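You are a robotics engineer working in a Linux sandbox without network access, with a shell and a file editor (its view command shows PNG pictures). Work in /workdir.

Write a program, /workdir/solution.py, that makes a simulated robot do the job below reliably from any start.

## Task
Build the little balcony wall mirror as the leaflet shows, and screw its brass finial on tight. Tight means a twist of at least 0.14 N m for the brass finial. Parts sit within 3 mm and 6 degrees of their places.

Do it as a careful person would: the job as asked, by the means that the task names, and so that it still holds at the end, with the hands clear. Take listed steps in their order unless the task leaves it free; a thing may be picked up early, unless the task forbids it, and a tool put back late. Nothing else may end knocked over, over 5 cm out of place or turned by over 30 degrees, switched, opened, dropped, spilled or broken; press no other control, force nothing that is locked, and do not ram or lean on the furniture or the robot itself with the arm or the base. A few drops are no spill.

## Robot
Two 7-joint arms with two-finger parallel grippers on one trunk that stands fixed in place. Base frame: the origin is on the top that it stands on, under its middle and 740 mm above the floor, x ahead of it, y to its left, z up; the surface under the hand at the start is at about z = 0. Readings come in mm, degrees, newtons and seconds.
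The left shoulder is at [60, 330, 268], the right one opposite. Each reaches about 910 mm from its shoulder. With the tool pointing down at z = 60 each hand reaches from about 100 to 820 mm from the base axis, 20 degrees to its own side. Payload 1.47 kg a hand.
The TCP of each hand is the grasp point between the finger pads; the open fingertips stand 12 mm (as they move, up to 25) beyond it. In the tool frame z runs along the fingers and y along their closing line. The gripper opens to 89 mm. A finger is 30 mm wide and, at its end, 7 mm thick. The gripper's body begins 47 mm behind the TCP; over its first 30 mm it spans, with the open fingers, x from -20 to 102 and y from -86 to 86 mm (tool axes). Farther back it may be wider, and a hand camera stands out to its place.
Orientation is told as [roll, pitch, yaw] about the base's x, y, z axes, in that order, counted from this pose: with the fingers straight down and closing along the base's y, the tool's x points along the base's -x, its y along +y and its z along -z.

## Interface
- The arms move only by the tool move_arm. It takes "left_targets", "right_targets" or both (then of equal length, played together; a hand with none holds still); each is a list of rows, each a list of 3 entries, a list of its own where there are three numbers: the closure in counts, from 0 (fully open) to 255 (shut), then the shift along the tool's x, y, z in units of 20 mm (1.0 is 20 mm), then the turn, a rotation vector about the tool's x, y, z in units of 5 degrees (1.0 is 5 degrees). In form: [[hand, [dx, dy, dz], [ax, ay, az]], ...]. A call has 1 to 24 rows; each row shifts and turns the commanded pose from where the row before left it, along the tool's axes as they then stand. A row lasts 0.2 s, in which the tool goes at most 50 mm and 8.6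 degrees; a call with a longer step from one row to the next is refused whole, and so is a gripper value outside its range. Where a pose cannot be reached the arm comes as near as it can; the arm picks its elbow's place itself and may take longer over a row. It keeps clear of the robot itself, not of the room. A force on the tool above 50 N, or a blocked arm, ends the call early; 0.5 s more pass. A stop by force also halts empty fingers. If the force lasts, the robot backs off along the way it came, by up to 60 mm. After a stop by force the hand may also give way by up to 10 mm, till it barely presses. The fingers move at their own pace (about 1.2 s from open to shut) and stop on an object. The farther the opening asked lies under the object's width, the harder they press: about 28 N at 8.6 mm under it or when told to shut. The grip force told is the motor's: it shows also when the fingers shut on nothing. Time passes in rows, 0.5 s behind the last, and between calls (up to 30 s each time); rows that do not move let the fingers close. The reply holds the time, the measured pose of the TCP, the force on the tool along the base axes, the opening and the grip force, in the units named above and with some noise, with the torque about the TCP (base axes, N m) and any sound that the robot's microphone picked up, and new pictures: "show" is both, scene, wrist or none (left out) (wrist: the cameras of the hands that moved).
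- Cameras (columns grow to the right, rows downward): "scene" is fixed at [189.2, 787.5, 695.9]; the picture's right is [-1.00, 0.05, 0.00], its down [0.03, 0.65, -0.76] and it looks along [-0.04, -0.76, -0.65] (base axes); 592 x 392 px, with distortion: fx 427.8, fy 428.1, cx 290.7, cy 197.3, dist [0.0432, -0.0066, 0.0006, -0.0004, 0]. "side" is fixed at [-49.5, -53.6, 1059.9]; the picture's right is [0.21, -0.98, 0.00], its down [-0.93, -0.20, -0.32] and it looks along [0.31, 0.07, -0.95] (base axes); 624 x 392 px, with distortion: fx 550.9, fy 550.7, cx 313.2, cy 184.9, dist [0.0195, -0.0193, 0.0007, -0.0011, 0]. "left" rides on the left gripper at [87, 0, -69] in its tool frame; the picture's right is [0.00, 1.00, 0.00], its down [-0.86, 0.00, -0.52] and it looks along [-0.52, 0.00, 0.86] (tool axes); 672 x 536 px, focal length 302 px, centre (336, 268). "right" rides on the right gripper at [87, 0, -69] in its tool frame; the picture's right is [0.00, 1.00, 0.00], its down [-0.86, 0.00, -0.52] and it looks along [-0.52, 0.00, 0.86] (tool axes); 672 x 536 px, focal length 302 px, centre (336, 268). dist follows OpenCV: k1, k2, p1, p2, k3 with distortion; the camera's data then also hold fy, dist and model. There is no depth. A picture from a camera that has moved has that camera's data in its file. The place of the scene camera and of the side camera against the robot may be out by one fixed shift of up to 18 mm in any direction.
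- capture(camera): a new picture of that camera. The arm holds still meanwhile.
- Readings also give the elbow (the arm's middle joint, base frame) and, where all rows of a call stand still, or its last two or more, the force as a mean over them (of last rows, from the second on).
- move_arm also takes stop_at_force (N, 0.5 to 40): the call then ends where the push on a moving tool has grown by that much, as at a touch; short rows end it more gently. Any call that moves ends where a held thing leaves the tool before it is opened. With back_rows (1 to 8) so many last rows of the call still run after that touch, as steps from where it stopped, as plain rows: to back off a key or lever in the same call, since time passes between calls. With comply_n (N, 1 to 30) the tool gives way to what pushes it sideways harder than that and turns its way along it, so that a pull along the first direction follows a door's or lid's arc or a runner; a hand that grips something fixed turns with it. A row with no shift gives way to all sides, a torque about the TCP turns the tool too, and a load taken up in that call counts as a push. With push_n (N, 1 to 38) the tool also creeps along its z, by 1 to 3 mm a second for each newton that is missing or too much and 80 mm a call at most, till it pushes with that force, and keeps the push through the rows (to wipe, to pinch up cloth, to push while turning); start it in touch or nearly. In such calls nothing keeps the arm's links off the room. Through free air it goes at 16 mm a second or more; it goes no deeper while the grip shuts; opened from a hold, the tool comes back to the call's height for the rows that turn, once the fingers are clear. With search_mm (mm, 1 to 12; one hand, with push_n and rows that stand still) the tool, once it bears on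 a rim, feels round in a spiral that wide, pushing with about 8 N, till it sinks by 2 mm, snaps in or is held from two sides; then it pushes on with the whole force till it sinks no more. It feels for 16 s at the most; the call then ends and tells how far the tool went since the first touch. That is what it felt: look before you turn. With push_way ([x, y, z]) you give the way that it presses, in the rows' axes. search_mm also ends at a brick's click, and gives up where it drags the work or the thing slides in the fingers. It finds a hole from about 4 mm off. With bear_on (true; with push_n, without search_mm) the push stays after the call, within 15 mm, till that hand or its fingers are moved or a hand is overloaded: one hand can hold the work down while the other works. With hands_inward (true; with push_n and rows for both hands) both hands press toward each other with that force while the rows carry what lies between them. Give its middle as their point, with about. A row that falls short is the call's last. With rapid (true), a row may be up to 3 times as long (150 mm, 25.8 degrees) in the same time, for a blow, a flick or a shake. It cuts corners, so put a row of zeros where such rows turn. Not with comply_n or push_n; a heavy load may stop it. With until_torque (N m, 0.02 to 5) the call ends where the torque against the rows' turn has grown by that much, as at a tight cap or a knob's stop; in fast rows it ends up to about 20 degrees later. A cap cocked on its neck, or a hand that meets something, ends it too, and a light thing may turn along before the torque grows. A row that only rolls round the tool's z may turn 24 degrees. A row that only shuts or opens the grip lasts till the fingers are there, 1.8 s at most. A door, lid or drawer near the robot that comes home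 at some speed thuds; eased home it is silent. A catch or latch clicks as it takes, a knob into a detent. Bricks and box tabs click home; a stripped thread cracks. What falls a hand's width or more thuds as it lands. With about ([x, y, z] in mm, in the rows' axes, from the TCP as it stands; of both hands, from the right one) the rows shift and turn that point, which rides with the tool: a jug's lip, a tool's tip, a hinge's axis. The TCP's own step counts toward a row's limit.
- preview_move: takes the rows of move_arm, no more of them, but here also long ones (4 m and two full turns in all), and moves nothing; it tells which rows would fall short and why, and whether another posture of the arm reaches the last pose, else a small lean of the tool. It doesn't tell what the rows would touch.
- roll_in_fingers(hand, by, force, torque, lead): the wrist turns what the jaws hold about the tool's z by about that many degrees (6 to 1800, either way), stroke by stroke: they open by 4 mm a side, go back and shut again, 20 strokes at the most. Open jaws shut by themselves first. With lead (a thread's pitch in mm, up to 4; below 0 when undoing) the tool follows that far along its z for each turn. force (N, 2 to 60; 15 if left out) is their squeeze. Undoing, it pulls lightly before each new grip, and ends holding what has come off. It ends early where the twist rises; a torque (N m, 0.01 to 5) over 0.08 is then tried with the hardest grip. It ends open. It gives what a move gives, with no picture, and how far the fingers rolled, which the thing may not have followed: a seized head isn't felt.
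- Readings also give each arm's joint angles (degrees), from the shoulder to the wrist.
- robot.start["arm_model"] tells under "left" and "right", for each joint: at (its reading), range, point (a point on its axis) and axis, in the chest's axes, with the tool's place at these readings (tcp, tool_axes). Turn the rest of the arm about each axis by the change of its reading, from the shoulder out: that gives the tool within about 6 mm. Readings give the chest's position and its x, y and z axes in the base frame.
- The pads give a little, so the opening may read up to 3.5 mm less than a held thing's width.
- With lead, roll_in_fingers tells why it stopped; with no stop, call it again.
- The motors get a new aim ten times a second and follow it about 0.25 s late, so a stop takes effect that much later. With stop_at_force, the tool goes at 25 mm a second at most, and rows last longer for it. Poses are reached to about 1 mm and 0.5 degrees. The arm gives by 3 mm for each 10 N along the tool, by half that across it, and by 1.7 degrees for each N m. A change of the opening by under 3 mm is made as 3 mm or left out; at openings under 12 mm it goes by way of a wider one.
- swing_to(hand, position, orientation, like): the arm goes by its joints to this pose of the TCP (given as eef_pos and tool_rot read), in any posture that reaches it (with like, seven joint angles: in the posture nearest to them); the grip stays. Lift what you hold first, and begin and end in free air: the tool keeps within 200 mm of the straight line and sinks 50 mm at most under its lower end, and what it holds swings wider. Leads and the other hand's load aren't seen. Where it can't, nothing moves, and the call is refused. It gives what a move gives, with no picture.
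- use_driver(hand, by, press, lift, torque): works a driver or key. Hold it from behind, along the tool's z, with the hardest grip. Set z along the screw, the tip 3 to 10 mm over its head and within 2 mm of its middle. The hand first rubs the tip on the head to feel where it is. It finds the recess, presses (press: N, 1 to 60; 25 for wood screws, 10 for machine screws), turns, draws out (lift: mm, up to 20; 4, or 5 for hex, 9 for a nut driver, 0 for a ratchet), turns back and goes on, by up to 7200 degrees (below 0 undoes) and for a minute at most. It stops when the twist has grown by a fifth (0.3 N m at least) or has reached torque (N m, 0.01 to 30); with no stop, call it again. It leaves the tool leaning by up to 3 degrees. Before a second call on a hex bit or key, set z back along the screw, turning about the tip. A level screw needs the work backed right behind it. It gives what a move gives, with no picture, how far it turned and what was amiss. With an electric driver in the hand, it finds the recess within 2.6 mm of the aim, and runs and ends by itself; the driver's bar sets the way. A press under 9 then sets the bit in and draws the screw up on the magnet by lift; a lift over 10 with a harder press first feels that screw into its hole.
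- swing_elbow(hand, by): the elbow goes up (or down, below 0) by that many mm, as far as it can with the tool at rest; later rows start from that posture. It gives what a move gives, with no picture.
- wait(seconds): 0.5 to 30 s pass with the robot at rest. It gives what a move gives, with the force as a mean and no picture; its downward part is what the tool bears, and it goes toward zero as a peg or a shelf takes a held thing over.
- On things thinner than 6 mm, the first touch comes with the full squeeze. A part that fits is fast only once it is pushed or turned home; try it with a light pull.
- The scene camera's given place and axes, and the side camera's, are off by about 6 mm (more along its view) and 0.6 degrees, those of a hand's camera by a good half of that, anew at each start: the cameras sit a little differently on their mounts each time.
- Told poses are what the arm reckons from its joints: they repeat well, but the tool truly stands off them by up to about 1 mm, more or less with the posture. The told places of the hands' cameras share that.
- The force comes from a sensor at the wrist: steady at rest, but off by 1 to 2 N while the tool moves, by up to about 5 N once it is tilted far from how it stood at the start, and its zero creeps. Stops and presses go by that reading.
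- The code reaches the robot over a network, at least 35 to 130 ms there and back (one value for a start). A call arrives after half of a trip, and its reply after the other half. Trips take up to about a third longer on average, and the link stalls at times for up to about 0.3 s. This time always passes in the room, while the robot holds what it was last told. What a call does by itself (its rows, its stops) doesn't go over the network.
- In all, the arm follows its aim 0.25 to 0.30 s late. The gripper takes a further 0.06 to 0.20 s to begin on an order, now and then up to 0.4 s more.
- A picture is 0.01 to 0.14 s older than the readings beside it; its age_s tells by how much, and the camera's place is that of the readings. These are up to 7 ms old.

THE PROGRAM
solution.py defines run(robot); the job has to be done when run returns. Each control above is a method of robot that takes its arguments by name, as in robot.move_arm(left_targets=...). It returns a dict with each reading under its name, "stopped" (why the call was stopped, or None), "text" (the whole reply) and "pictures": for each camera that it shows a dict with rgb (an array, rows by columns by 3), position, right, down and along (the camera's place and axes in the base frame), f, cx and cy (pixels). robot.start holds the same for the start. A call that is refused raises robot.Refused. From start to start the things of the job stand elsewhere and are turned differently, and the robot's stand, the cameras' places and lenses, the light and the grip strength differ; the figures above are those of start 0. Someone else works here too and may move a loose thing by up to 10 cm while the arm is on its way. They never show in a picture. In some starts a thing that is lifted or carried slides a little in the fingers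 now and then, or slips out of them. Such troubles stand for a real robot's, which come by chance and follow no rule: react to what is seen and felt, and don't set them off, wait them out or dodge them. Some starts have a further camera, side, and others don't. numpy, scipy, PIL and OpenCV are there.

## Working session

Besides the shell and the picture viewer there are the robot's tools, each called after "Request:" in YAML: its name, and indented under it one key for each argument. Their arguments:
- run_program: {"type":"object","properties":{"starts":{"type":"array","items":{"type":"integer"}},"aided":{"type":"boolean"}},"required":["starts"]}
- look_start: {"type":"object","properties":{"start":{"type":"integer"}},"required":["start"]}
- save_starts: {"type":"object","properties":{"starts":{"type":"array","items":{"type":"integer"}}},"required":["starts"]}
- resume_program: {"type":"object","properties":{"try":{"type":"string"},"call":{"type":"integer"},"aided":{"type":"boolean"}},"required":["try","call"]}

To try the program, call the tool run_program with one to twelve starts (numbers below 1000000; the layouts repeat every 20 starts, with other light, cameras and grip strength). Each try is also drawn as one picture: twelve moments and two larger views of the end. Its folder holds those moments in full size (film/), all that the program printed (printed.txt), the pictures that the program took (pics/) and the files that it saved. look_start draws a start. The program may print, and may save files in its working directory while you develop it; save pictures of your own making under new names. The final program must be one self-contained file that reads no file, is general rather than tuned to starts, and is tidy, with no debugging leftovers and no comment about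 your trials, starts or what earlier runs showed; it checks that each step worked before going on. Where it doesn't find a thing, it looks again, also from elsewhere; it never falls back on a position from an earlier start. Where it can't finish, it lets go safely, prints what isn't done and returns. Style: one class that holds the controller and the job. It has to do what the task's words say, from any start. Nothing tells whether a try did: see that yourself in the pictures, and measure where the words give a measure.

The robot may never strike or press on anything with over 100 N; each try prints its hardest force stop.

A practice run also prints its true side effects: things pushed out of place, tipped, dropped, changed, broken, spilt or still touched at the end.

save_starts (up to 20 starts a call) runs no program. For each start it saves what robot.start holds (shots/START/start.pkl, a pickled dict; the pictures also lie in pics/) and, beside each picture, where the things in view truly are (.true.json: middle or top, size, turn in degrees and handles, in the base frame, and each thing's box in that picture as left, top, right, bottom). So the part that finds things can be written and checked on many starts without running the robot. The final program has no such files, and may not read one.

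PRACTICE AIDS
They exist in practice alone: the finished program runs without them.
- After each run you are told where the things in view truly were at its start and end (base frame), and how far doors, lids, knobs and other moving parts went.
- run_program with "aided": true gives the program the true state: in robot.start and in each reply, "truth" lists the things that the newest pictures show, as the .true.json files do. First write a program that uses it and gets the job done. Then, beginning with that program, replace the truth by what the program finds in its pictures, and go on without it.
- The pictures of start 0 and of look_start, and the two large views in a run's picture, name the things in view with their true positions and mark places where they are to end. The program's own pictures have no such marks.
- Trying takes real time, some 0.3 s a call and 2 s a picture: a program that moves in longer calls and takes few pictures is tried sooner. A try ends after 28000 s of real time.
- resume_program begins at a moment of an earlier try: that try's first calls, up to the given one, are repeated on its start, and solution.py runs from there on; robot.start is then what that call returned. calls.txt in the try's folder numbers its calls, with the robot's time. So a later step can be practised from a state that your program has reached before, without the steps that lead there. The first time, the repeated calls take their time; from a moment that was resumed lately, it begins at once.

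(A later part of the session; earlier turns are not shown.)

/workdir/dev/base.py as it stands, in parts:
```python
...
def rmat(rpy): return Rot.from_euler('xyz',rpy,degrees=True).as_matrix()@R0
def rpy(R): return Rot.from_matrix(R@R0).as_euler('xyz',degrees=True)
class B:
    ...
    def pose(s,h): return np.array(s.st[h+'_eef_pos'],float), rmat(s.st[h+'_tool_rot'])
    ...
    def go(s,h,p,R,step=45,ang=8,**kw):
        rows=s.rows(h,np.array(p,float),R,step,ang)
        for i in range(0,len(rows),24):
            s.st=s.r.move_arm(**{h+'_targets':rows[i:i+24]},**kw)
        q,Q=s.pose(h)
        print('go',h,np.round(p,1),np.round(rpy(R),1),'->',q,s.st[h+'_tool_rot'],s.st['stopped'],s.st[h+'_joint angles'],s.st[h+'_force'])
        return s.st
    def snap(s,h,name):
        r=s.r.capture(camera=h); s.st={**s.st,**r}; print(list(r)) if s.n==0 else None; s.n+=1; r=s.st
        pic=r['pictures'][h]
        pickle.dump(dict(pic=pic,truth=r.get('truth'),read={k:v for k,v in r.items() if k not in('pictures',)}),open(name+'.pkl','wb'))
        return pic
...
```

Request:
run_program:
  starts: [0]
  aided: true

```text
start 0: the program ran to its end; ended at 36 s after 38 calls; force stops 0; side effects: none; picture: runs/003_start0/film.png
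truly, at the start (base frame, mm): mirror wall sill middle [303.0, 4.0, 88.0], turned 111.0 degrees; short railing middle [266.0, 381.0, 24.0], turned -91.0 degrees; short railing middle [264.0, 285.0, 24.0], turned -91.0 degrees; long railing middle [325.0, 332.0, 24.0], turned -91.0 degrees; turned pillar middle [213.0, 375.0, 66.0], turned -91.0 degrees; turned pillar middle [211.0, 295.0, 66.0], turned -91.0 degrees; red canopy middle [356.0, -262.0, 16.0], turned -91.0 degrees; white dome middle [247.0, -237.0, 19.0], turned 76.0 degrees; brass finial middle [101.0, -181.0, 10.0], turned -151.0 degrees; balcony mirror leaflet middle [589.0, -231.0, 133.0], turned -95.0 degrees; canopy tray middle [317.0, -262.0, 7.0], turned -91.0 degrees; railing tray middle [270.0, 333.0, 8.0], turned -91.0 degrees
truly, at the end (base frame, mm): mirror wall sill middle [303.0, 4.0, 88.0], turned 111.0 degrees; short railing middle [266.0, 381.0, 24.0], turned -91.0 degrees; short railing middle [264.0, 285.0, 24.0], turned -91.0 degrees; long railing middle [325.0, 332.0, 24.0], turned -91.0 degrees; turned pillar middle [213.0, 375.0, 66.0], turned -91.0 degrees; turned pillar middle [211.0, 295.0, 66.0], turned -91.0 degrees; red canopy middle [356.0, -262.0, 16.0], turned -91.0 degrees; white dome middle [247.0, -237.0, 19.0], turned 76.0 degrees; brass finial middle [101.0, -181.0, 10.0], turned -151.0 degrees; railing tray middle [270.0, 333.0, 8.0], turned -91.0 degrees; canopy tray middle [317.0, -262.0, 7.0], turned -91.0 degrees; balcony mirror leaflet middle [589.0, -231.0, 133.0], turned -95.0 degrees
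.1, -86.7, 136.5, -10.0, 65.8, -160.2] [0.7, 0.9, 0.6]
go right [ 273.7 -237.    91.7] [ 0.  21.1  0. ] -> [ 274.6 -237.6   90.9] [-0.1, 20.8, 0.0] None [74.4, -29.6, -58.8, 156.4, -19.2, 62.0, -144.0] [1.1, 0.4, 0.2]
go right [ 300 -200  250] [0. 0. 0.] -> [ 300.1 -200.5  250.2] [0.2, 0.2, 0.2] None [67.6, -48.7, -30.1, 147.0, -22.3, 78.4, -128.8] [0.9, 0.1, 0.1]
go right [ 300 -200  250] [ 0.  0. 90.] -> [ 300.1 -200.   250.5] [-0.3, -0.2, 89.9] None [126.3, -95.8, -43.8, 140.4, -55.0, 122.1, -175.3] [0.2, -0.3, 0.1]
go right [ 220 -200  250] [  0.   0. 160.] -> [ 267.3 -200.   251.5] [-0.1, 0.1, 118.1] None [157.7, -115.8, -27.7, 139.3, -52.5, 148.2, -175.5] [0.4, 0.0, -0.1]
go right [  95.8 -179.1   77.9] [  0.    1.1 160. ] -> [ 264.  -199.1  250.1] [0.2, 0.6, 118.6] None [157.8, -115.5, -28.3, 139.6, -52.1, 148.0, -175.2] [0.2, -0.1, 0.0]
go right [ 220 -200  250] [  0.   0. 160.] -> [ 261.7 -199.5  251.4] [0.2, 0.6, 119.9] None [158.0, -115.3, -28.0, 139.7, -51.5, 148.0, -175.7] [0.2, 0.0, -0.1]
go right [ 300 -300  300] [ 0.  0. 60.] -> [ 299.7 -299.7  299.1] [0.1, 0.0, 59.7] None [132.1, -105.7, -25.7, 132.4, -47.2, 145.3, -141.8] [0.2, 0.1, 0.1]
go left [303.   34.7 257.4] [ -0.   11.1 -90. ] -> [303.3  34.4 257.1] [-0.2, 11.0, -90.0] None [148.9, -54.8, -66.3, 117.5, -47.4, 102.4, -175.3] [0.5, -0.1, -0.5]
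go left [356.6  24.6 230.8] [ 0.00e+00  1.00e-01 -1.59e+02] -> [316.   32.3 250.5] [-1.3, 8.0, -108.9] None [175.2, -98.9, -46.1, 115.1, -75.4, 141.2, -175.3] [0.4, -0.3, 0.1]
go left [371.   30.1 178.3] [   0.   -23.9 -159. ] -> [314.9  33.7 250.6] [-1.3, 8.1, -108.9] None [175.1, -98.8, -46.1, 115.3, -75.1, 141.2, -175.1] [-0.2, 0.0, -0.2]
go left [380 100 300] [   0.    0. -159.] -> [315.1  34.7 250.4] [-1.3, 8.1, -109.3] None [175.0, -98.9, -46.1, 115.5, -75.1, 141.3, -175.5] [0.0, 0.0, -0.3]
go left [324.5 333.  201.8] [   0.     1.1 -180. ] -> [313.5  37.6 249.7] [-1.3, 8.0, -109.9] None [175.3, -100.0, -45.3, 116.2, -75.2, 142.2, -175.4] [0.0, -0.1, 0.3]
go left [333.9 333.  134.2] [   0.   -18.9 -180. ] -> [312.7  40.3 248.9] [-1.5, 7.7, -110.0] None [174.8, -100.3, -45.1, 116.7, -74.8, 142.1, -175.4] [0.5, -0.1, 0.0]
go left [380 330 250] [   0.    0. -180.] -> [312.   43.5 249. ] [-1.5, 7.7, -110.5] None [175.4, -101.4, -44.1, 117.2, -75.0, 143.4, -175.3] [0.0, 0.2, -0.5]
go left [270.  377.5 184.4] [  0.    1.1 -90. ] -> [284.5 251.7 209.8] [-0.4, 3.6, -97.7] None [132.4, -115.8, -38.8, 146.8, -57.1, 142.0, -175.6] [0.1, -0.2, 0.0]
```

```bash
cd /workdir/runs/003_start0; ls . pics; cat printed.txt | head -12; head -20 calls.txt; python3 - <<'E'
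import pickle,cv2,numpy as np
for n in ['leaf0','leaf1','leaf2','leaf3','leaf4']:
    a=pickle.load(open(n+'.pkl','rb'))['pic']['rgb'][::-1,::-1,::-1]
    cv2.imwrite(f'/workdir/pics/{n}.png',cv2.resize(a,None,fx=2,fy=2,interpolation=cv2.INTER_CUBIC))
E
```

```text
.:
calls.txt
can0.pkl
can1.pkl
dome.pkl
film
film.png
fin.pkl
leaf0.pkl
leaf1.pkl
leaf2.pkl
leaf3.pkl
leaf4.pkl
pics
printed.txt
sill0.pkl
sill1.pkl
sill2.pkl
solution.py
tray0.pkl
tray1.pkl
tray2.pkl

pics:
000_left.json
000_left.png
000_right.json
000_right.png
000_scene.json
000_scene.png
000_side.json
000_side.png
003_right.json
003_right.png
005_right.json
005_right.png
008_right.json
008_right.png
010_right.json
010_right.png
012_right.json
012_right.png
015_right.json
015_right.png
017_right.json
017_right.png
019_right.json
019_right.png
025_right.json
025_right.png
030_left.json
030_left.png
032_left.json
032_left.png
035_left.json
035_left.png
038_left.json
038_left.png
040_left.json
040_left.png
044_left.json
044_left.png
['Refused', 'start']
go right [ 400 -230  330] [0. 0. 0.] -> [ 399.6 -229.8  329.8] [0.1, -0.2, 0.1] None [73.8, -36.3, -41.8, 122.8, -23.3, 86.1, -140.5] [-0.3, 0.1, -0.2]
go right [ 470.8 -221.8  259.9] [  0.  -18.9  -5. ] -> [ 470.9 -222.4  259.7] [0.0, -18.4, -5.4] None [70.2, -32.1, -45.4, 136.6, -39.2, 56.4, -129.0] [-0.4, -0.6, -0.5]
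['stopped', 'text', 'taken', 'truth', 'pictures']
go right [ 542.  -125.8  251.1] [  0.  -23.9  -5. ] -> [ 542.2 -125.9  251.5] [-0.4, -24.0, -4.6] None [81.0, -6.1, -52.9, 123.9, -26.8, 42.2, -130.8] [-0.4, -0.8, -0.7]
go right [ 527.  -325.8  251.1] [  0.  -23.9  -5. ] -> [ 526.5 -324.8  250.5] [0.3, -24.2, -5.1] None [64.3, -31.9, -57.2, 136.2, -45.4, 45.1, -141.0] [-0.7, -0.9, -0.6]
go right [ 496.7 -127.1  168.2] [ -0.  -13.9  -5. ] -> [ 496.5 -128.6  167.6] [0.0, -14.0, -5.2] None [87.0, -1.7, -59.8, 132.2, -14.7, 37.6, -136.9] [-0.3, -0.3, -0.5]
go right [ 486.7 -317.1  168.2] [ -0.  -13.9  -5. ] -> [ 488.  -315.6  168.1] [-0.1, -13.6, -4.9] None [67.7, -25.6, -63.9, 142.0, -38.8, 42.2, -144.0] [-0.1, -0.5, -0.4]
go right [ 350 -250  250] [ 0. 20.  0.] -> [ 349.  -251.5  249.5] [0.0, 19.8, -0.1] None [74.1, -31.1, -52.1, 128.8, -14.2, 89.8, -147.5] [1.0, 0.6, 0.4]
go right [ 379.2 -262.   111.4] [ 0.  21.1  0. ] -> [ 378.2 -261.3  111.9] [-0.1, 21.3, 0.0] None [98.0, -14.1, -86.7, 136.5, -10.0, 65.8, -160.2] [0.7, 0.9, 0.6]
go right [ 273.7 -237.    91.7] [ 0.  21.1  0. ] -> [ 274.6 -237.6   90.9] [-0.1, 20.8, 0.0] None [74.4, -29.6, -58.8, 156.4, -19.2, 62.0, -144.0] [1.1, 0.4, 0.2]
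go right [ 300 -200  250] [0. 0. 0.] -> [ 300.1 -200.5  250.2] [0.2, 0.2, 0.2] None [67.6, -48.7, -30.1, 147.0, -22.3, 78.4, -128.8] [0.9, 0.1, 0.1]
1 1.2 s move_arm
2 2.4 s move_arm
3 2.4 s capture
4 3.6 s move_arm
5 3.6 s capture
6 6.1 s move_arm
7 6.2 s capture
8 8.5 s move_arm
9 8.7 s capture
10 11.0 s move_arm
11 11.1 s capture
12 13.4 s move_arm
13 13.5 s capture
14 14.9 s move_arm
15 14.9 s capture
16 16.1 s move_arm
17 16.2 s capture
18 17.6 s move_arm
19 20.6 s move_arm
20 21.9 s move_arm
```

View /workdir/pics/leaf0.png

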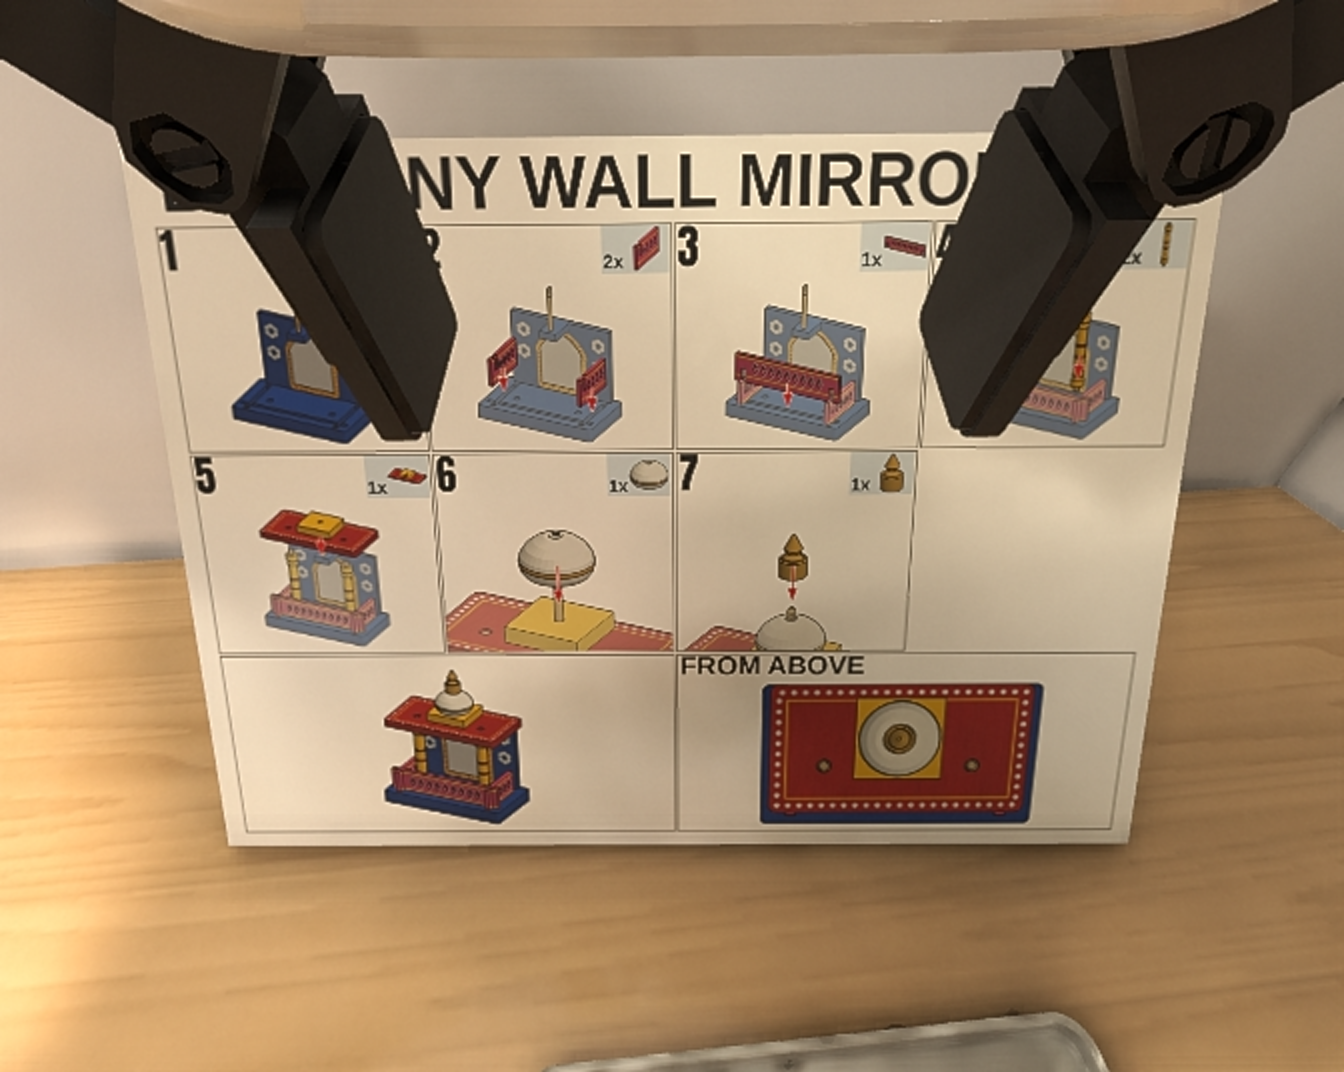

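```bash
cd /workdir/runs/003_start0; python3 - <<'E'
import pickle,cv2,numpy as np
L=lambda n:pickle.load(open(n+'.pkl','rb'))['pic']['rgb'][::-1,::-1,::-1]
cv2.imwrite('/workdir/pics/a.png',np.vstack([np.hstack([L('leaf1'),L('leaf2')]),np.hstack([L('leaf3'),L('leaf4')])]))
cv2.imwrite('/workdir/pics/b.png',np.vstack([np.hstack([L('can1'),L('dome')]),np.hstack([L('sill0'),L('tray2')])]))
E
```

```text
(no output)
```

View /workdir/pics/a.png

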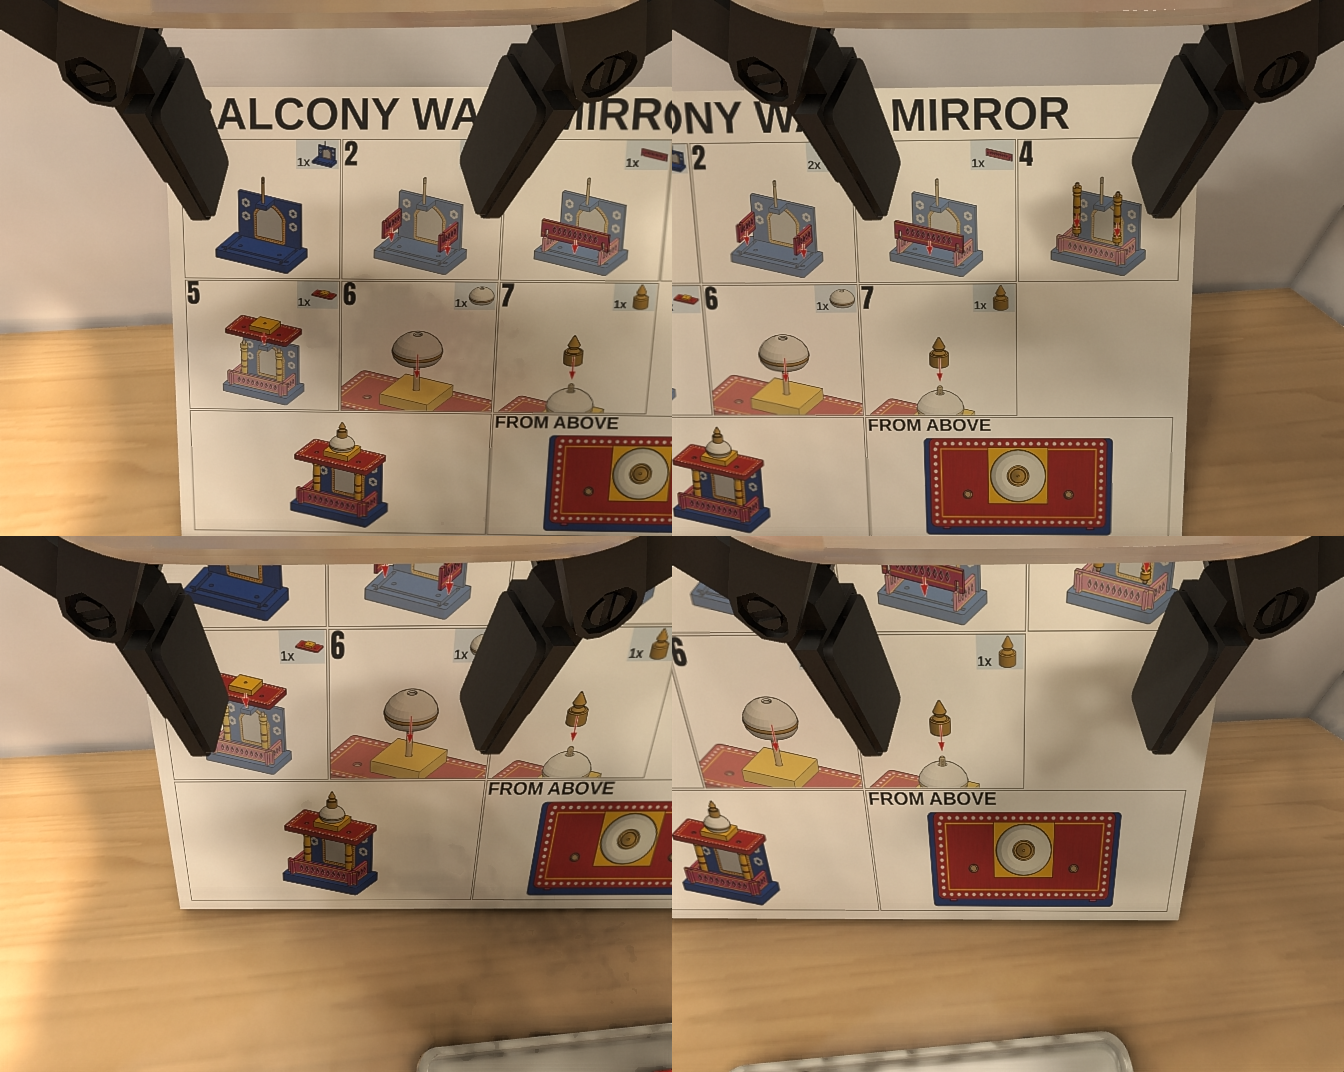

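View /workdir/pics/b.png

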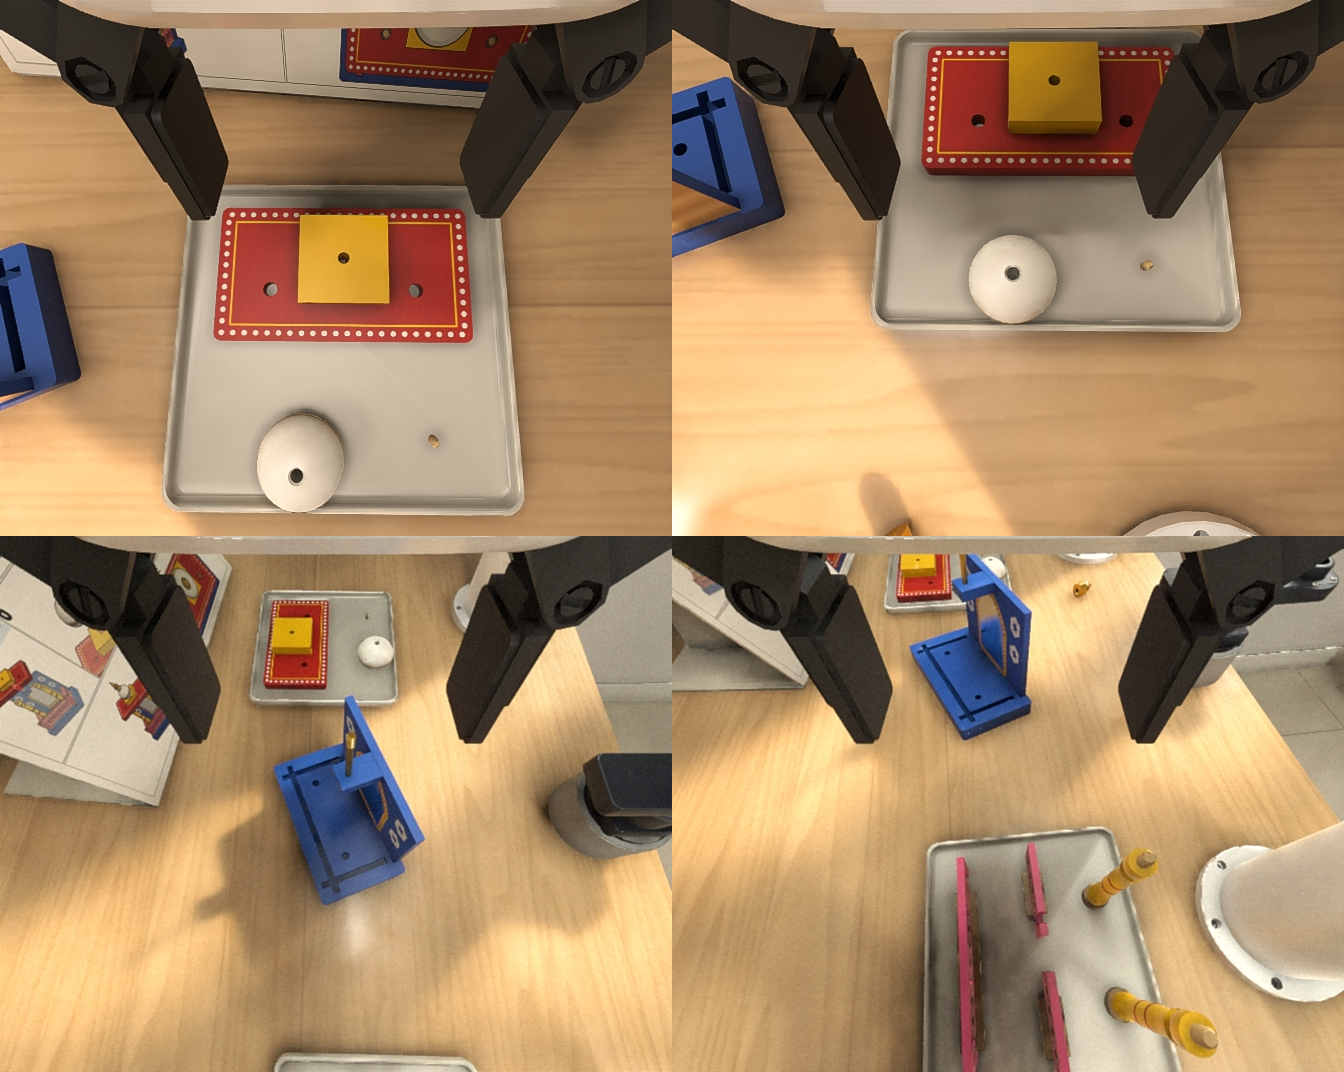

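```bash
cd /workdir; cat >> dev/base.py <<'E'

class Arm:
    def __init__(s,m,chest):
        s.q0=np.radians(m['at']); s.lim=np.radians(m['range']); s.pt=np.array(m['point'])+chest; s.ax=np.array(m['axis']); s.ax/=np.linalg.norm(s.ax,axis=1)[:,None]
        s.tcp=np.array(m['tcp'])+chest; s.R=np.array(m['tool_axes']).T
    def fk(s,q):
        R=np.eye(3);t=np.zeros(3);P=[];A=[]
        for i in range(7):
            P.append(R@s.pt[i]+t);A.append(R@s.ax[i])
            Ri=cv2.Rodrigues(s.ax[i]*(q[i]-s.q0[i]))[0]
            t=t+R@(s.pt[i]-Ri@s.pt[i]);R=R@Ri
        return R@s.tcp+t,R@s.R,np.array(P),np.array(A)
    def ik(s,p,R,q,qn=None,it=60):
        q=q.copy()
        for k in range(it):
            pp,RR,P,A=s.fk(q)
            e=np.r_[(p-pp)/300,cv2.Rodrigues(R@RR.T)[0].ravel()]
            J=np.vstack([np.cross(A,pp-P).T/300,A.T])
            Ji=J.T@np.linalg.inv(J@J.T+1e-4*np.eye(6))
            dq=Ji@e
            if qn is not None and k<it-8:
                g=np.zeros(7); g[[2,4]]=-0.3*q[[2,4]]
                dq+=(np.eye(7)-Ji@J)@g
            elif np.linalg.norm(e)<1e-4: break
            dq*=min(1,0.4/(np.abs(dq).max()+1e-12))
            q=np.clip(q+dq,s.lim[:,0]+0.05,s.lim[:,1]-0.05)
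        return q,np.linalg.norm(e)
E
cat > dev/t1.py <<'E'
exec(open('dev/base.py').read())
d=pickle.load(open('shots/0/start.pkl','rb'))
np.set_printoptions(precision=1,suppress=True)
for h in('left','right'):
    a=Arm(d['arm_model'][h],np.array(d['chest position']))
    print(a.fk(np.zeros(7)))
a=Arm(d['arm_model']['right'],np.array(d['chest position']))
p,R,_,_=a.fk(np.radians([81.0, -6.1, -52.9, 123.9, -26.8, 42.2, -130.8]));print(p,rpy(R))
p,R,_,_=a.fk(np.radians([126.3, -95.8, -43.8, 140.4, -55.0, 122.1, -175.3]));print(p,rpy(R))
for s in range(20):
    d=pickle.load(open(f'shots/{s}/start.pkl','rb'));print(d['left_joint angles'],d['right_joint angles'])
E
python3 dev/t1.py
```

```text
(array([ -41.2,  330.1, 1150.4]), array([[-1.,  0., -0.],
       [-0., -1., -0.],
       [-0., -0.,  1.]]), array([[  59.9,  330. ,  268.1],
       [  59.9,  330. ,  268.1],
       [  60. ,  330. ,  561.1],
       [ 112.4,  330.1,  561.1],
       [  34.9,  330.1,  903.7],
       [  34.9,  330.1,  903.7],
       [ -41.1,  330.1, 1000.6]]), array([[ 0.,  0., -1.],
       [ 0.,  1.,  0.],
       [ 0., -0., -1.],
       [-0.,  1., -0.],
       [ 0., -0., -1.],
       [-0.,  1., -0.],
       [ 0.,  0., -1.]]))
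(array([ -41. , -330. , 1150.4]), array([[-1., -0.,  0.],
       [ 0., -1.,  0.],
       [ 0.,  0.,  1.]]), array([[  59.9, -330. ,  268.1],
       [  59.9, -330. ,  268.1],
       [  59.9, -330. ,  561.1],
       [ 112.5, -330. ,  561.1],
       [  35. , -330. ,  903.6],
       [  35. , -330. ,  903.6],
       [ -41. , -330. , 1000.6]]), array([[ 0.,  0.,  1.],
       [ 0.,  1.,  0.],
       [-0.,  0.,  1.],
       [-0.,  1., -0.],
       [ 0.,  0.,  1.],
       [ 0.,  1., -0.],
       [ 0.,  0.,  1.]]))
[ 542.  -125.6  252.2] [ -0.4 -24.   -4.5]
[ 300.  -199.9  251.1] [-0.3 -0.3 89.9]
[37.9, -21.7, -16.2, 126.0, -6.1, 75.1, -155.5] [83.1, -20.8, -50.7, 120.6, -16.6, 73.6, -140.9]
[-48.8, -38.9, 26.5, 130.2, 16.3, 85.8, 151.2] [34.4, 12.1, 8.5, 85.5, -1.8, 82.6, -137.2]
[-80.9, -14.6, -0.9, 125.2, -0.2, 69.5, 98.4] [15.3, 13.6, 23.6, 83.1, -5.4, 84.5, -141.1]
[46.9, -13.7, -8.0, 112.3, -1.9, 81.3, -140.6] [-80.7, -15.9, 20.3, 124.1, 5.8, 70.9, 117.0]
[39.0, -15.2, -14.5, 124.7, -4.0, 70.1, -153.6] [53.7, -20.1, -16.5, 123.7, -5.8, 75.8, -140.4]
[83.1, -38.2, -48.4, 123.6, -27.7, 84.6, -135.6] [37.9, -10.6, 1.4, 108.7, 0.3, 81.9, -140.6]
[-31.1, -21.4, 11.3, 118.9, 4.1, 82.1, 158.9] [42.9, 18.9, 4.0, 86.3, -1.3, 75.0, -133.0]
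[65.2, -42.5, -37.6, 127.8, -24.2, 88.4, -143.5] [32.3, -5.8, -2.9, 116.8, -0.3, 69.0, -150.5]
[78.0, -23.3, -55.5, 122.1, -20.0, 72.6, -149.0] [82.7, -23.3, -51.1, 123.4, -18.8, 72.6, -140.1]
[43.6, -37.0, -32.1, 129.7, -18.7, 83.2, -160.7] [27.9, 5.9, 10.2, 90.2, -1.0, 84.0, -141.8]
[52.0, -35.3, -18.6, 127.9, -10.7, 86.0, -142.6] [60.0, -23.7, -21.7, 118.8, -8.6, 83.5, -139.0]
[39.2, -32.6, -20.5, 126.8, -10.9, 84.3, -157.2] [28.4, 5.0, 8.7, 87.9, -0.8, 87.1, -142.8]
[-86.7, -15.3, -1.9, 118.9, -0.5, 76.3, 91.6] [43.0, 1.8, 4.5, 99.3, -0.2, 78.9, -132.5]
[-42.4, -15.2, 18.9, 114.2, 5.0, 80.2, 155.2] [37.9, -6.9, 3.8, 110.9, 0.4, 76.1, -138.5]
[-85.2, -15.2, -1.7, 120.6, -0.4, 74.6, 93.2] [45.9, 5.7, 4.3, 93.5, -0.5, 80.8, -129.8]
[61.4, -26.6, -23.3, 120.9, -10.2, 83.8, -138.5] [82.3, -25.1, -50.4, 123.1, -19.8, 74.4, -139.7]
[44.7, 5.8, 5.7, 97.1, -0.6, 77.2, -129.6] [-60.1, -27.7, 29.0, 123.2, 13.2, 81.6, 144.1]
[22.6, 5.1, 14.8, 87.7, -1.3, 87.3, -142.6] [85.4, -48.2, -54.8, 126.2, -37.7, 87.5, -136.1]
[61.0, -21.9, -22.4, 122.2, -8.3, 78.3, -138.3] [90.7, -44.5, -54.9, 118.3, -35.0, 91.0, -135.4]
[36.2, -25.9, -16.3, 125.8, -7.2, 79.2, -157.2] [81.6, -27.5, -49.8, 124.3, -21.5, 75.3, -139.2]
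```

```bash
cd /workdir; cat >> dev/base.py <<'E'

class B2(B):
    def __init__(s,robot):
        B.__init__(s,robot)
        s.arm={h:Arm(robot.start['arm_model'][h],np.array(robot.start['chest position'])) for h in('left','right')}
    def natural(s,h,p,R):
        a=s.arm[h]; sg=1 if h=='right' else -1
        w=p-R[:,2]*200-a.pt[0]; az=np.arctan2(w[1],w[0]); yaw=np.arctan2(R[1,1],R[0,1])-np.pi/2
        j7=(sg*(az-yaw)+2*np.pi)%(2*np.pi)-np.pi
        return a.ik(p,R,np.array([sg*az,-0.3,0,2.1,0,1.3,j7]),qn=1)
    def swing(s,h,p,R):
        p=np.array(p,float);q,e=s.natural(h,p,R)
        try:
            s.st=s.r.swing_to(hand=h,position=p.tolist(),orientation=rpy(R).tolist(),like=np.degrees(q).tolist())
        except s.r.Refused as ex: print('refused',ex); return False
        print('swing',h,p.round(1),rpy(R).round(1),np.degrees(q).round(),round(e,4),'->',s.st[h+'_eef_pos'],s.st[h+'_tool_rot'],s.st[h+'_joint angles'],s.st['stopped'],s.st['time'])
        return True
    def vpose(s,target,dist,yaw,elev):
        R=rmat([0,elev-58.9,yaw])
        along=R@np.array([-0.517,0,0.856]); c=np.array(target)-along*dist
        return c-R@np.array([87,0,-69.]),R
    def sview(s,h,target,dist,yaw,elev,name,H=300):
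        p,R=s.vpose(target,dist,yaw,elev)
        q,Q=s.pose(h)
        if q[2]<H-5: s.go(h,[q[0],q[1],H],Q)
        if not s.swing(h,[p[0],p[1],max(H,p[2])],R): return
        s.go(h,p,R); s.snap(h,name)
E
cat dev/base.py > solution.py; cat >> solution.py <<'E'
def run(robot):
    b=B2(robot)
    b.go('left',[350,400,330],rmat([0,0,0]))
    b.go('right',[380,-230,330],rmat([0,0,0]))
    b.sview('right',[101,-181,10],150,150,70,'fin0')
    b.sview('right',[101,-181,10],130,119,50,'fin1')
    b.sview('right',[101,-181,10],130,-151,50,'fin2')
    b.sview('right',[303,4,20],300,21,85,'sill3')
    b.sview('right',[303,4,80],260,21,40,'sill4')
    b.sview('right',[303,4,60],250,111,50,'sill5')
    b.sview('right',[247,-237,19],140,-90,30,'dome1')
    b.sview('right',[356,-262,16],200,-90,35,'can2')
    b.go('right',[380,-330,330],rmat([0,0,-90]))
    b.sview('left',[303,4,20],300,-159,80,'sill0')
    b.sview('left',[303,4,60],280,-159,55,'sill1')
    b.sview('left',[303,4,80],260,-159,35,'sill2')
    b.sview('left',[303,4,60],250,-69,55,'sill6')
    b.sview('left',[280,333,30],260,179,60,'tray0')
    b.sview('left',[280,333,30],200,179,35,'tray1')
    b.sview('left',[265,333,30],240,179,88,'tray2')
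    b.sview('left',[240,333,60],260,-120,35,'tray3')
    b.sview('left',[265,333,30],200,-91,50,'tray4')
    b.go('left',[350,400,330],rmat([0,0,-91]))
    b.swing('left',[350,150,300],rmat([0,-50,-90]))
    b.swing('right',[350,-100,250],rmat([0,0,0]))
    b.snap('left','grip0')
    b.swing('right',[350,-100,250],rmat([0,0,-90]))
    b.snap('left','grip1')
    b.swing('right',[350,-100,250],rmat([0,0,-270]))
    b.snap('left','grip2')
    for c in (100,180,230,255):
        b.grip['right']=c
        b.st=robot.move_arm(right_targets=[[c,[0,0,0],[0,0,0]]]); print(b.st['text'])
        b.snap('left','gripc%d'%c); b.snap('right','own%d'%c)
E
```

```text
(no output)
```

Request:
run_program:
  starts: [0]
  aided: true

```text
start 0: the program ran to its end; ended at 120 s after 89 calls; force stops 0; side effects: none; picture: runs/004_start0/film.png
truly, at the start (base frame, mm): mirror wall sill middle [303.0, 4.0, 88.0], turned 111.0 degrees; short railing middle [266.0, 381.0, 24.0], turned -91.0 degrees; short railing middle [264.0, 285.0, 24.0], turned -91.0 degrees; long railing middle [325.0, 332.0, 24.0], turned -91.0 degrees; turned pillar middle [213.0, 375.0, 66.0], turned -91.0 degrees; turned pillar middle [211.0, 295.0, 66.0], turned -91.0 degrees; red canopy middle [356.0, -262.0, 16.0], turned -91.0 degrees; white dome middle [247.0, -237.0, 19.0], turned 76.0 degrees; brass finial middle [101.0, -181.0, 10.0], turned -151.0 degrees; balcony mirror leaflet middle [589.0, -231.0, 133.0], turned -95.0 degrees; canopy tray middle [317.0, -262.0, 7.0], turned -91.0 degrees; railing tray middle [270.0, 333.0, 8.0], turned -91.0 degrees
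truly, at the end (base frame, mm): mirror wall sill middle [303.0, 4.0, 88.0], turned 111.0 degrees; short railing middle [266.0, 381.0, 24.0], turned -91.0 degrees; short railing middle [264.0, 285.0, 24.0], turned -91.0 degrees; long railing middle [325.0, 332.0, 24.0], turned -91.0 degrees; turned pillar middle [213.0, 375.0, 66.0], turned -94.0 degrees; turned pillar middle [211.0, 295.0, 66.0], turned -91.0 degrees; red canopy middle [356.0, -262.0, 16.0], turned -91.0 degrees; white dome middle [247.0, -237.0, 19.0], turned 76.0 degrees; brass finial middle [101.0, -181.0, 10.0], turned -151.0 degrees; canopy tray middle [317.0, -262.0, 7.0], turned -91.0 degrees; balcony mirror leaflet middle [589.0, -231.0, 133.0], turned -95.0 degrees; railing tray middle [270.0, 333.0, 8.0], turned -91.0 degrees
hest axes: [[1.0, 0.0, 0.0], [0.0, 1.0, 0.0], [0.0, 0.0, 1.0]]
time: 118.0
left_eef_pos: [349.8, 150.7, 299.7]
left_tool_rot: [0.3, -50.1, -90.2]
left_force: [-0.4, -0.2, 0.4]
left_mean force: [-0.29, -0.23, 0.48]
left_torque: [0.06, -0.02, 0.04]
left_finger_gap: 88.7
left_gripper_force: 0.0
left_joint angles: [39.3, -43.3, -29.8, 151.3, 33.7, 58.3, 88.4]
left_elbow: [-53.1, 456.1, 512.9]
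right_eef_pos: [350.0, -100.1, 249.5]
right_tool_rot: [-0.2, -0.1, 90.2]
right_force: [0.0, 0.5, -0.2]
right_mean force: [0.04, 0.41, -0.24]
right_torque: [-0.07, 0.01, 0.01]
right_finger_gap: 25.8
right_gripper_force: 0.0
right_joint angles: [34.2, -20.2, 3.7, 133.6, 1.4, 66.4, 127.1]
right_elbow: [15.1, -355.8, 560.9]
right joints allow a turn about the tool's z of: [50.0, -360.0]
chest position: [-0.1, 0.0, 268.1]
chest axes: [[1.0, 0.0, 0.0], [0.0, 1.0, 0.0], [0.0, 0.0, 1.0]]
time: 119.2
left_eef_pos: [349.8, 150.7, 299.7]
left_tool_rot: [0.3, -50.1, -90.2]
left_force: [-0.5, 0.0, 0.5]
left_mean force: [-0.26, -0.25, 0.47]
left_torque: [0.06, -0.03, 0.04]
left_finger_gap: 88.7
left_gripper_force: 0.1
left_joint angles: [39.3, -43.3, -29.8, 151.3, 33.7, 58.3, 88.4]
left_elbow: [-53.1, 456.1, 512.9]
right_eef_pos: [350.0, -100.1, 249.5]
right_tool_rot: [-0.2, -0.1, 90.2]
right_force: [0.0, 0.3, -0.3]
right_mean force: [0.02, 0.41, -0.25]
right_torque: [-0.05, -0.01, 0.01]
right_finger_gap: 8.2
right_gripper_force: 0.2
right_joint angles: [34.2, -20.2, 3.7, 133.6, 1.4, 66.4, 127.1]
right_elbow: [15.1, -355.8, 560.9]
right joints allow a turn about the tool's z of: [50.0, -360.0]
chest position: [-0.1, 0.0, 268.1]
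chest axes: [[1.0, 0.0, 0.0], [0.0, 1.0, 0.0], [0.0, 0.0, 1.0]]
time: 120.3
left_eef_pos: [349.8, 150.7, 299.7]
left_tool_rot: [0.3, -50.1, -90.2]
left_force: [-0.2, -0.1, 0.3]
left_mean force: [-0.29, -0.22, 0.45]
left_torque: [0.05, 0.0, 0.02]
left_finger_gap: 88.7
left_gripper_force: 0.0
left_joint angles: [39.3, -43.3, -29.8, 151.3, 33.7, 58.3, 88.4]
left_elbow: [-53.1, 456.1, 512.9]
right_eef_pos: [350.0, -100.1, 249.5]
right_tool_rot: [-0.2, -0.1, 90.2]
right_force: [0.0, 0.4, -0.2]
right_mean force: [0.02, 0.4, -0.25]
right_torque: [-0.06, 0.0, 0.01]
right_finger_gap: 0.0
right_gripper_force: 22.5
right_joint angles: [34.2, -20.2, 3.7, 133.6, 1.4, 66.4, 127.1]
right_elbow: [15.1, -355.8, 560.9]
right joints allow a turn about the tool's z of: [50.0, -360.0]
chest position: [-0.1, 0.0, 268.1]
chest axes: [[1.0, 0.0, 0.0], [0.0, 1.0, 0.0], [0.0, 0.0, 1.0]]
```

```bash
cd /workdir/runs/004_start0; grep -E "^(swing|refused)" printed.txt | cut -c1-220; grep -E "right_finger_gap" printed.txt; cat > /workdir/dev/m.py <<'E'
import pickle,cv2,numpy as np,sys
L=lambda n:np.ascontiguousarray(pickle.load(open(n+'.pkl','rb'))['pic']['rgb'][::-1,::-1,::-1])
out=sys.argv[1]; cols=int(sys.argv[2]); ims=[]
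for n in sys.argv[3:]:
    a=L(n); cv2.putText(a,n,(5,525),0,0.7,(0,0,255),2); ims.append(a)
while len(ims)%cols: ims.append(ims[0]*0)
cv2.imwrite('/workdir/pics/'+out+'.png',np.vstack([np.hstack(ims[i:i+cols]) for i in range(0,len(ims),cols)]))
E
python3 /workdir/dev/m.py a 3 sill0 sill1 sill2 sill3 sill4 sill5; python3 /workdir/dev/m.py b 3 tray0 tray1 tray2 tray3 tray4 dome1;  python3 /workdir/dev/m.py c 3 fin0 fin1 fin2 grip0 grip1 grip2
```

```text
swing right [  83.1 -170.6  300. ] [  0.   11.1 150. ] [ 88. -61.   4. 148.  -6.  98. 120.] 0.0 -> [83.4, -170.8, 300.0] [0.2, 10.9, 150.1] [85.3, -61.2, 5.7, 148.2, -4.6, 98.2, 117.3] None 9.4
swing right [  94.7 -169.6  300. ] [  0.   -8.9 119. ] [ 75. -73.  -3. 154.   3.  93. 135.] 0.0 -> [94.8, -169.7, 300.0] [0.0, -8.8, 118.9] [69.5, -72.6, -1.0, 153.5, 5.7, 93.4, 130.8] None 15.5
swing right [  89.6 -187.3  300. ] [   0.    -8.9 -151. ] [ 73. -63.  -3. 148.   4. 101.  44.] 0.0 -> [89.7, -187.0, 300.1] [0.2, -8.7, -151.1] [70.3, -63.1, -0.9, 148.3, 4.8, 101.4, 41.7] None 22.9
swing right [323.   11.7 300. ] [ 0.  26.1 21. ] [  45.   11.    1.   91.   11.  102. -155.] 0.0 -> [323.0, 11.5, 300.2] [0.0, 26.1, 21.0] [43.3, 10.7, 2.9, 91.1, 10.5, 101.9, -154.7] None 33.1
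swing right [214.7 -29.9 300. ] [  0.  -18.9  21. ] [  61.  -39.    8.  143.  -10.   63. -129.] 0.0 -> [214.1, -30.0, 300.0] [-0.1, -18.9, 20.9] [61.7, -39.2, 7.8, 143.3, -10.0, 63.1, -128.9] None 36.9
swing right [326.  -55.9 300. ] [  0.   -8.9 111. ] [ 45. -22.  -3. 128.   8.  71. 108.] 0.0 -> [326.1, -56.0, 299.9] [-0.2, -9.0, 110.8] [41.2, -21.8, -0.2, 127.8, 8.8, 70.9, 107.6] None 44.7
swing right [ 247.  -225.2  300. ] [ -0.  -28.9 -90. ] [ 43. -36.   6. 138. -16. 100. -43.] 0.0 -> [246.7, -225.5, 299.7] [0.0, -28.8, -90.3] [42.4, -36.5, 6.4, 137.7, -15.6, 99.9, -42.7] None 50.8
swing right [ 356.  -205.6  300. ] [ -0.  -23.9 -90. ] [ 31. -20.   5. 126. -18.  89. -52.] 0.0 -> [356.3, -205.7, 299.5] [-0.2, -24.0, -89.9] [30.8, -20.3, 5.3, 125.7, -17.4, 89.1, -52.0] None 55.5
swing left [299.2   2.5 300. ] [   0.    21.1 -159. ] [ 58. -17.   6. 125. -20.  71.  92.] 0.0 -> [299.0, 2.6, 300.2] [-0.1, 21.4, -159.1] [53.5, -17.0, 10.4, 124.9, -19.4, 70.9, 90.7] None 65.4
swing left [367.6  28.8 300. ] [   0.    -3.9 -159. ] [ 43.  -8.  -0. 114.   4.  76.  63.] 0.0 -> [367.9, 28.6, 300.3] [0.0, -3.8, -159.0] [42.8, -8.0, -0.2, 113.5, 3.5, 76.2, 62.8] None 68.8
swing left [401.6  41.8 300. ] [   0.   -23.9 -159. ] [29.  5.  1. 99. 18. 91. 49.] 0.0 -> [401.7, 41.5, 299.9] [-0.1, -24.0, -158.8] [35.7, 5.3, -6.0, 98.9, 18.9, 91.5, 48.7] None 71.8
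swing left [284.4  52.6 300. ] [ -0.   -3.9 -69. ] [ 51. -27.  -1. 132.   1.  72. 161.] 0.0 -> [284.6, 53.0, 299.9] [0.0, -3.8, -69.1] [47.4, -26.9, 2.3, 131.5, 2.4, 71.8, 159.7] None 77.2
swing left [324.5 332.2 300. ] [  0.    1.1 179. ] [ -0. -44.  -0. 142.   0.  81.  -1.] 0.0 -> [324.0, 333.0, 299.7] [0.2, 1.2, 178.9] [-0.3, -44.2, -0.4, 142.0, 0.0, 81.0, -1.7] None 83.6
swing left [336.4 332.  300. ] [  0.  -23.9 179. ] [ -0. -19.   0. 122.  -0. 100.  -1.] 0.0 -> [336.5, 331.6, 300.0] [0.1, -23.9, 178.9] [-0.3, -18.7, 0.2, 122.4, -0.3, 100.2, -1.2] None 87.2
swing left [231.  333.6 300. ] [  0.   29.1 179. ] [  -2. -100.   -1.  166.    0.   85.   -3.] 0.0 -> [231.3, 333.8, 300.0] [0.1, 29.1, 179.3] [-1.0, -99.7, -1.3, 166.1, -0.2, 84.5, -1.9] None 92.9
swing left [292.8 424.4 300. ] [   0.   -23.9 -120. ] [-29. -27.  -3. 130.  10.  98.  28.] 0.0 -> [292.7, 425.0, 300.0] [0.0, -24.3, -119.9] [-27.9, -26.8, -4.3, 129.6, 9.6, 98.5, 28.3] None 97.1
swing left [265.6 365.  300. ] [  0.   -8.9 -91. ] [-13. -53.  -4. 146.   5.  90.  74.] 0.0 -> [265.5, 365.2, 299.7] [0.1, -8.8, -91.1] [-14.2, -53.4, -3.3, 145.9, 5.8, 89.9, 72.7] None 101.2
swing left [350. 150. 300.] [ -0. -50. -90.] [ 42. -44. -32. 151.  32.  57.  90.] 0.0 -> [349.8, 150.7, 299.5] [0.1, -50.1, -90.1] [39.3, -43.2, -29.9, 151.2, 33.7, 58.4, 88.5] None 106.1
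swing right [ 350. -100.  250.] [0. 0. 0.] [  38.  -20.   -0.  133.    0.   67. -142.] 0.0 -> [350.5, -99.7, 250.2] [-0.1, -0.1, 0.2] [39.1, -19.9, -0.5, 133.2, -0.3, 66.7, -141.5] None 108.0
swing right [ 350. -100.  250.] [  0.   0. -90.] [ 38. -20.  -0. 133.   0.  67. -52.] 0.0 -> [349.9, -100.5, 249.9] [-0.1, -0.1, -90.1] [37.4, -19.9, 0.9, 133.2, 0.3, 66.8, -51.7] None 110.6
swing right [ 350. -100.  250.] [ 0.  0. 90.] [ 38. -20.  -0. 133.   0.  67. 128.] 0.0 -> [350.0, -100.2, 249.6] [-0.2, -0.1, 90.1] [34.2, -20.2, 3.7, 133.6, 1.4, 66.4, 127.1] None 114.9
right_finger_gap: 54.1
right_finger_gap: 25.8
right_finger_gap: 8.2
right_finger_gap: 0.0
```

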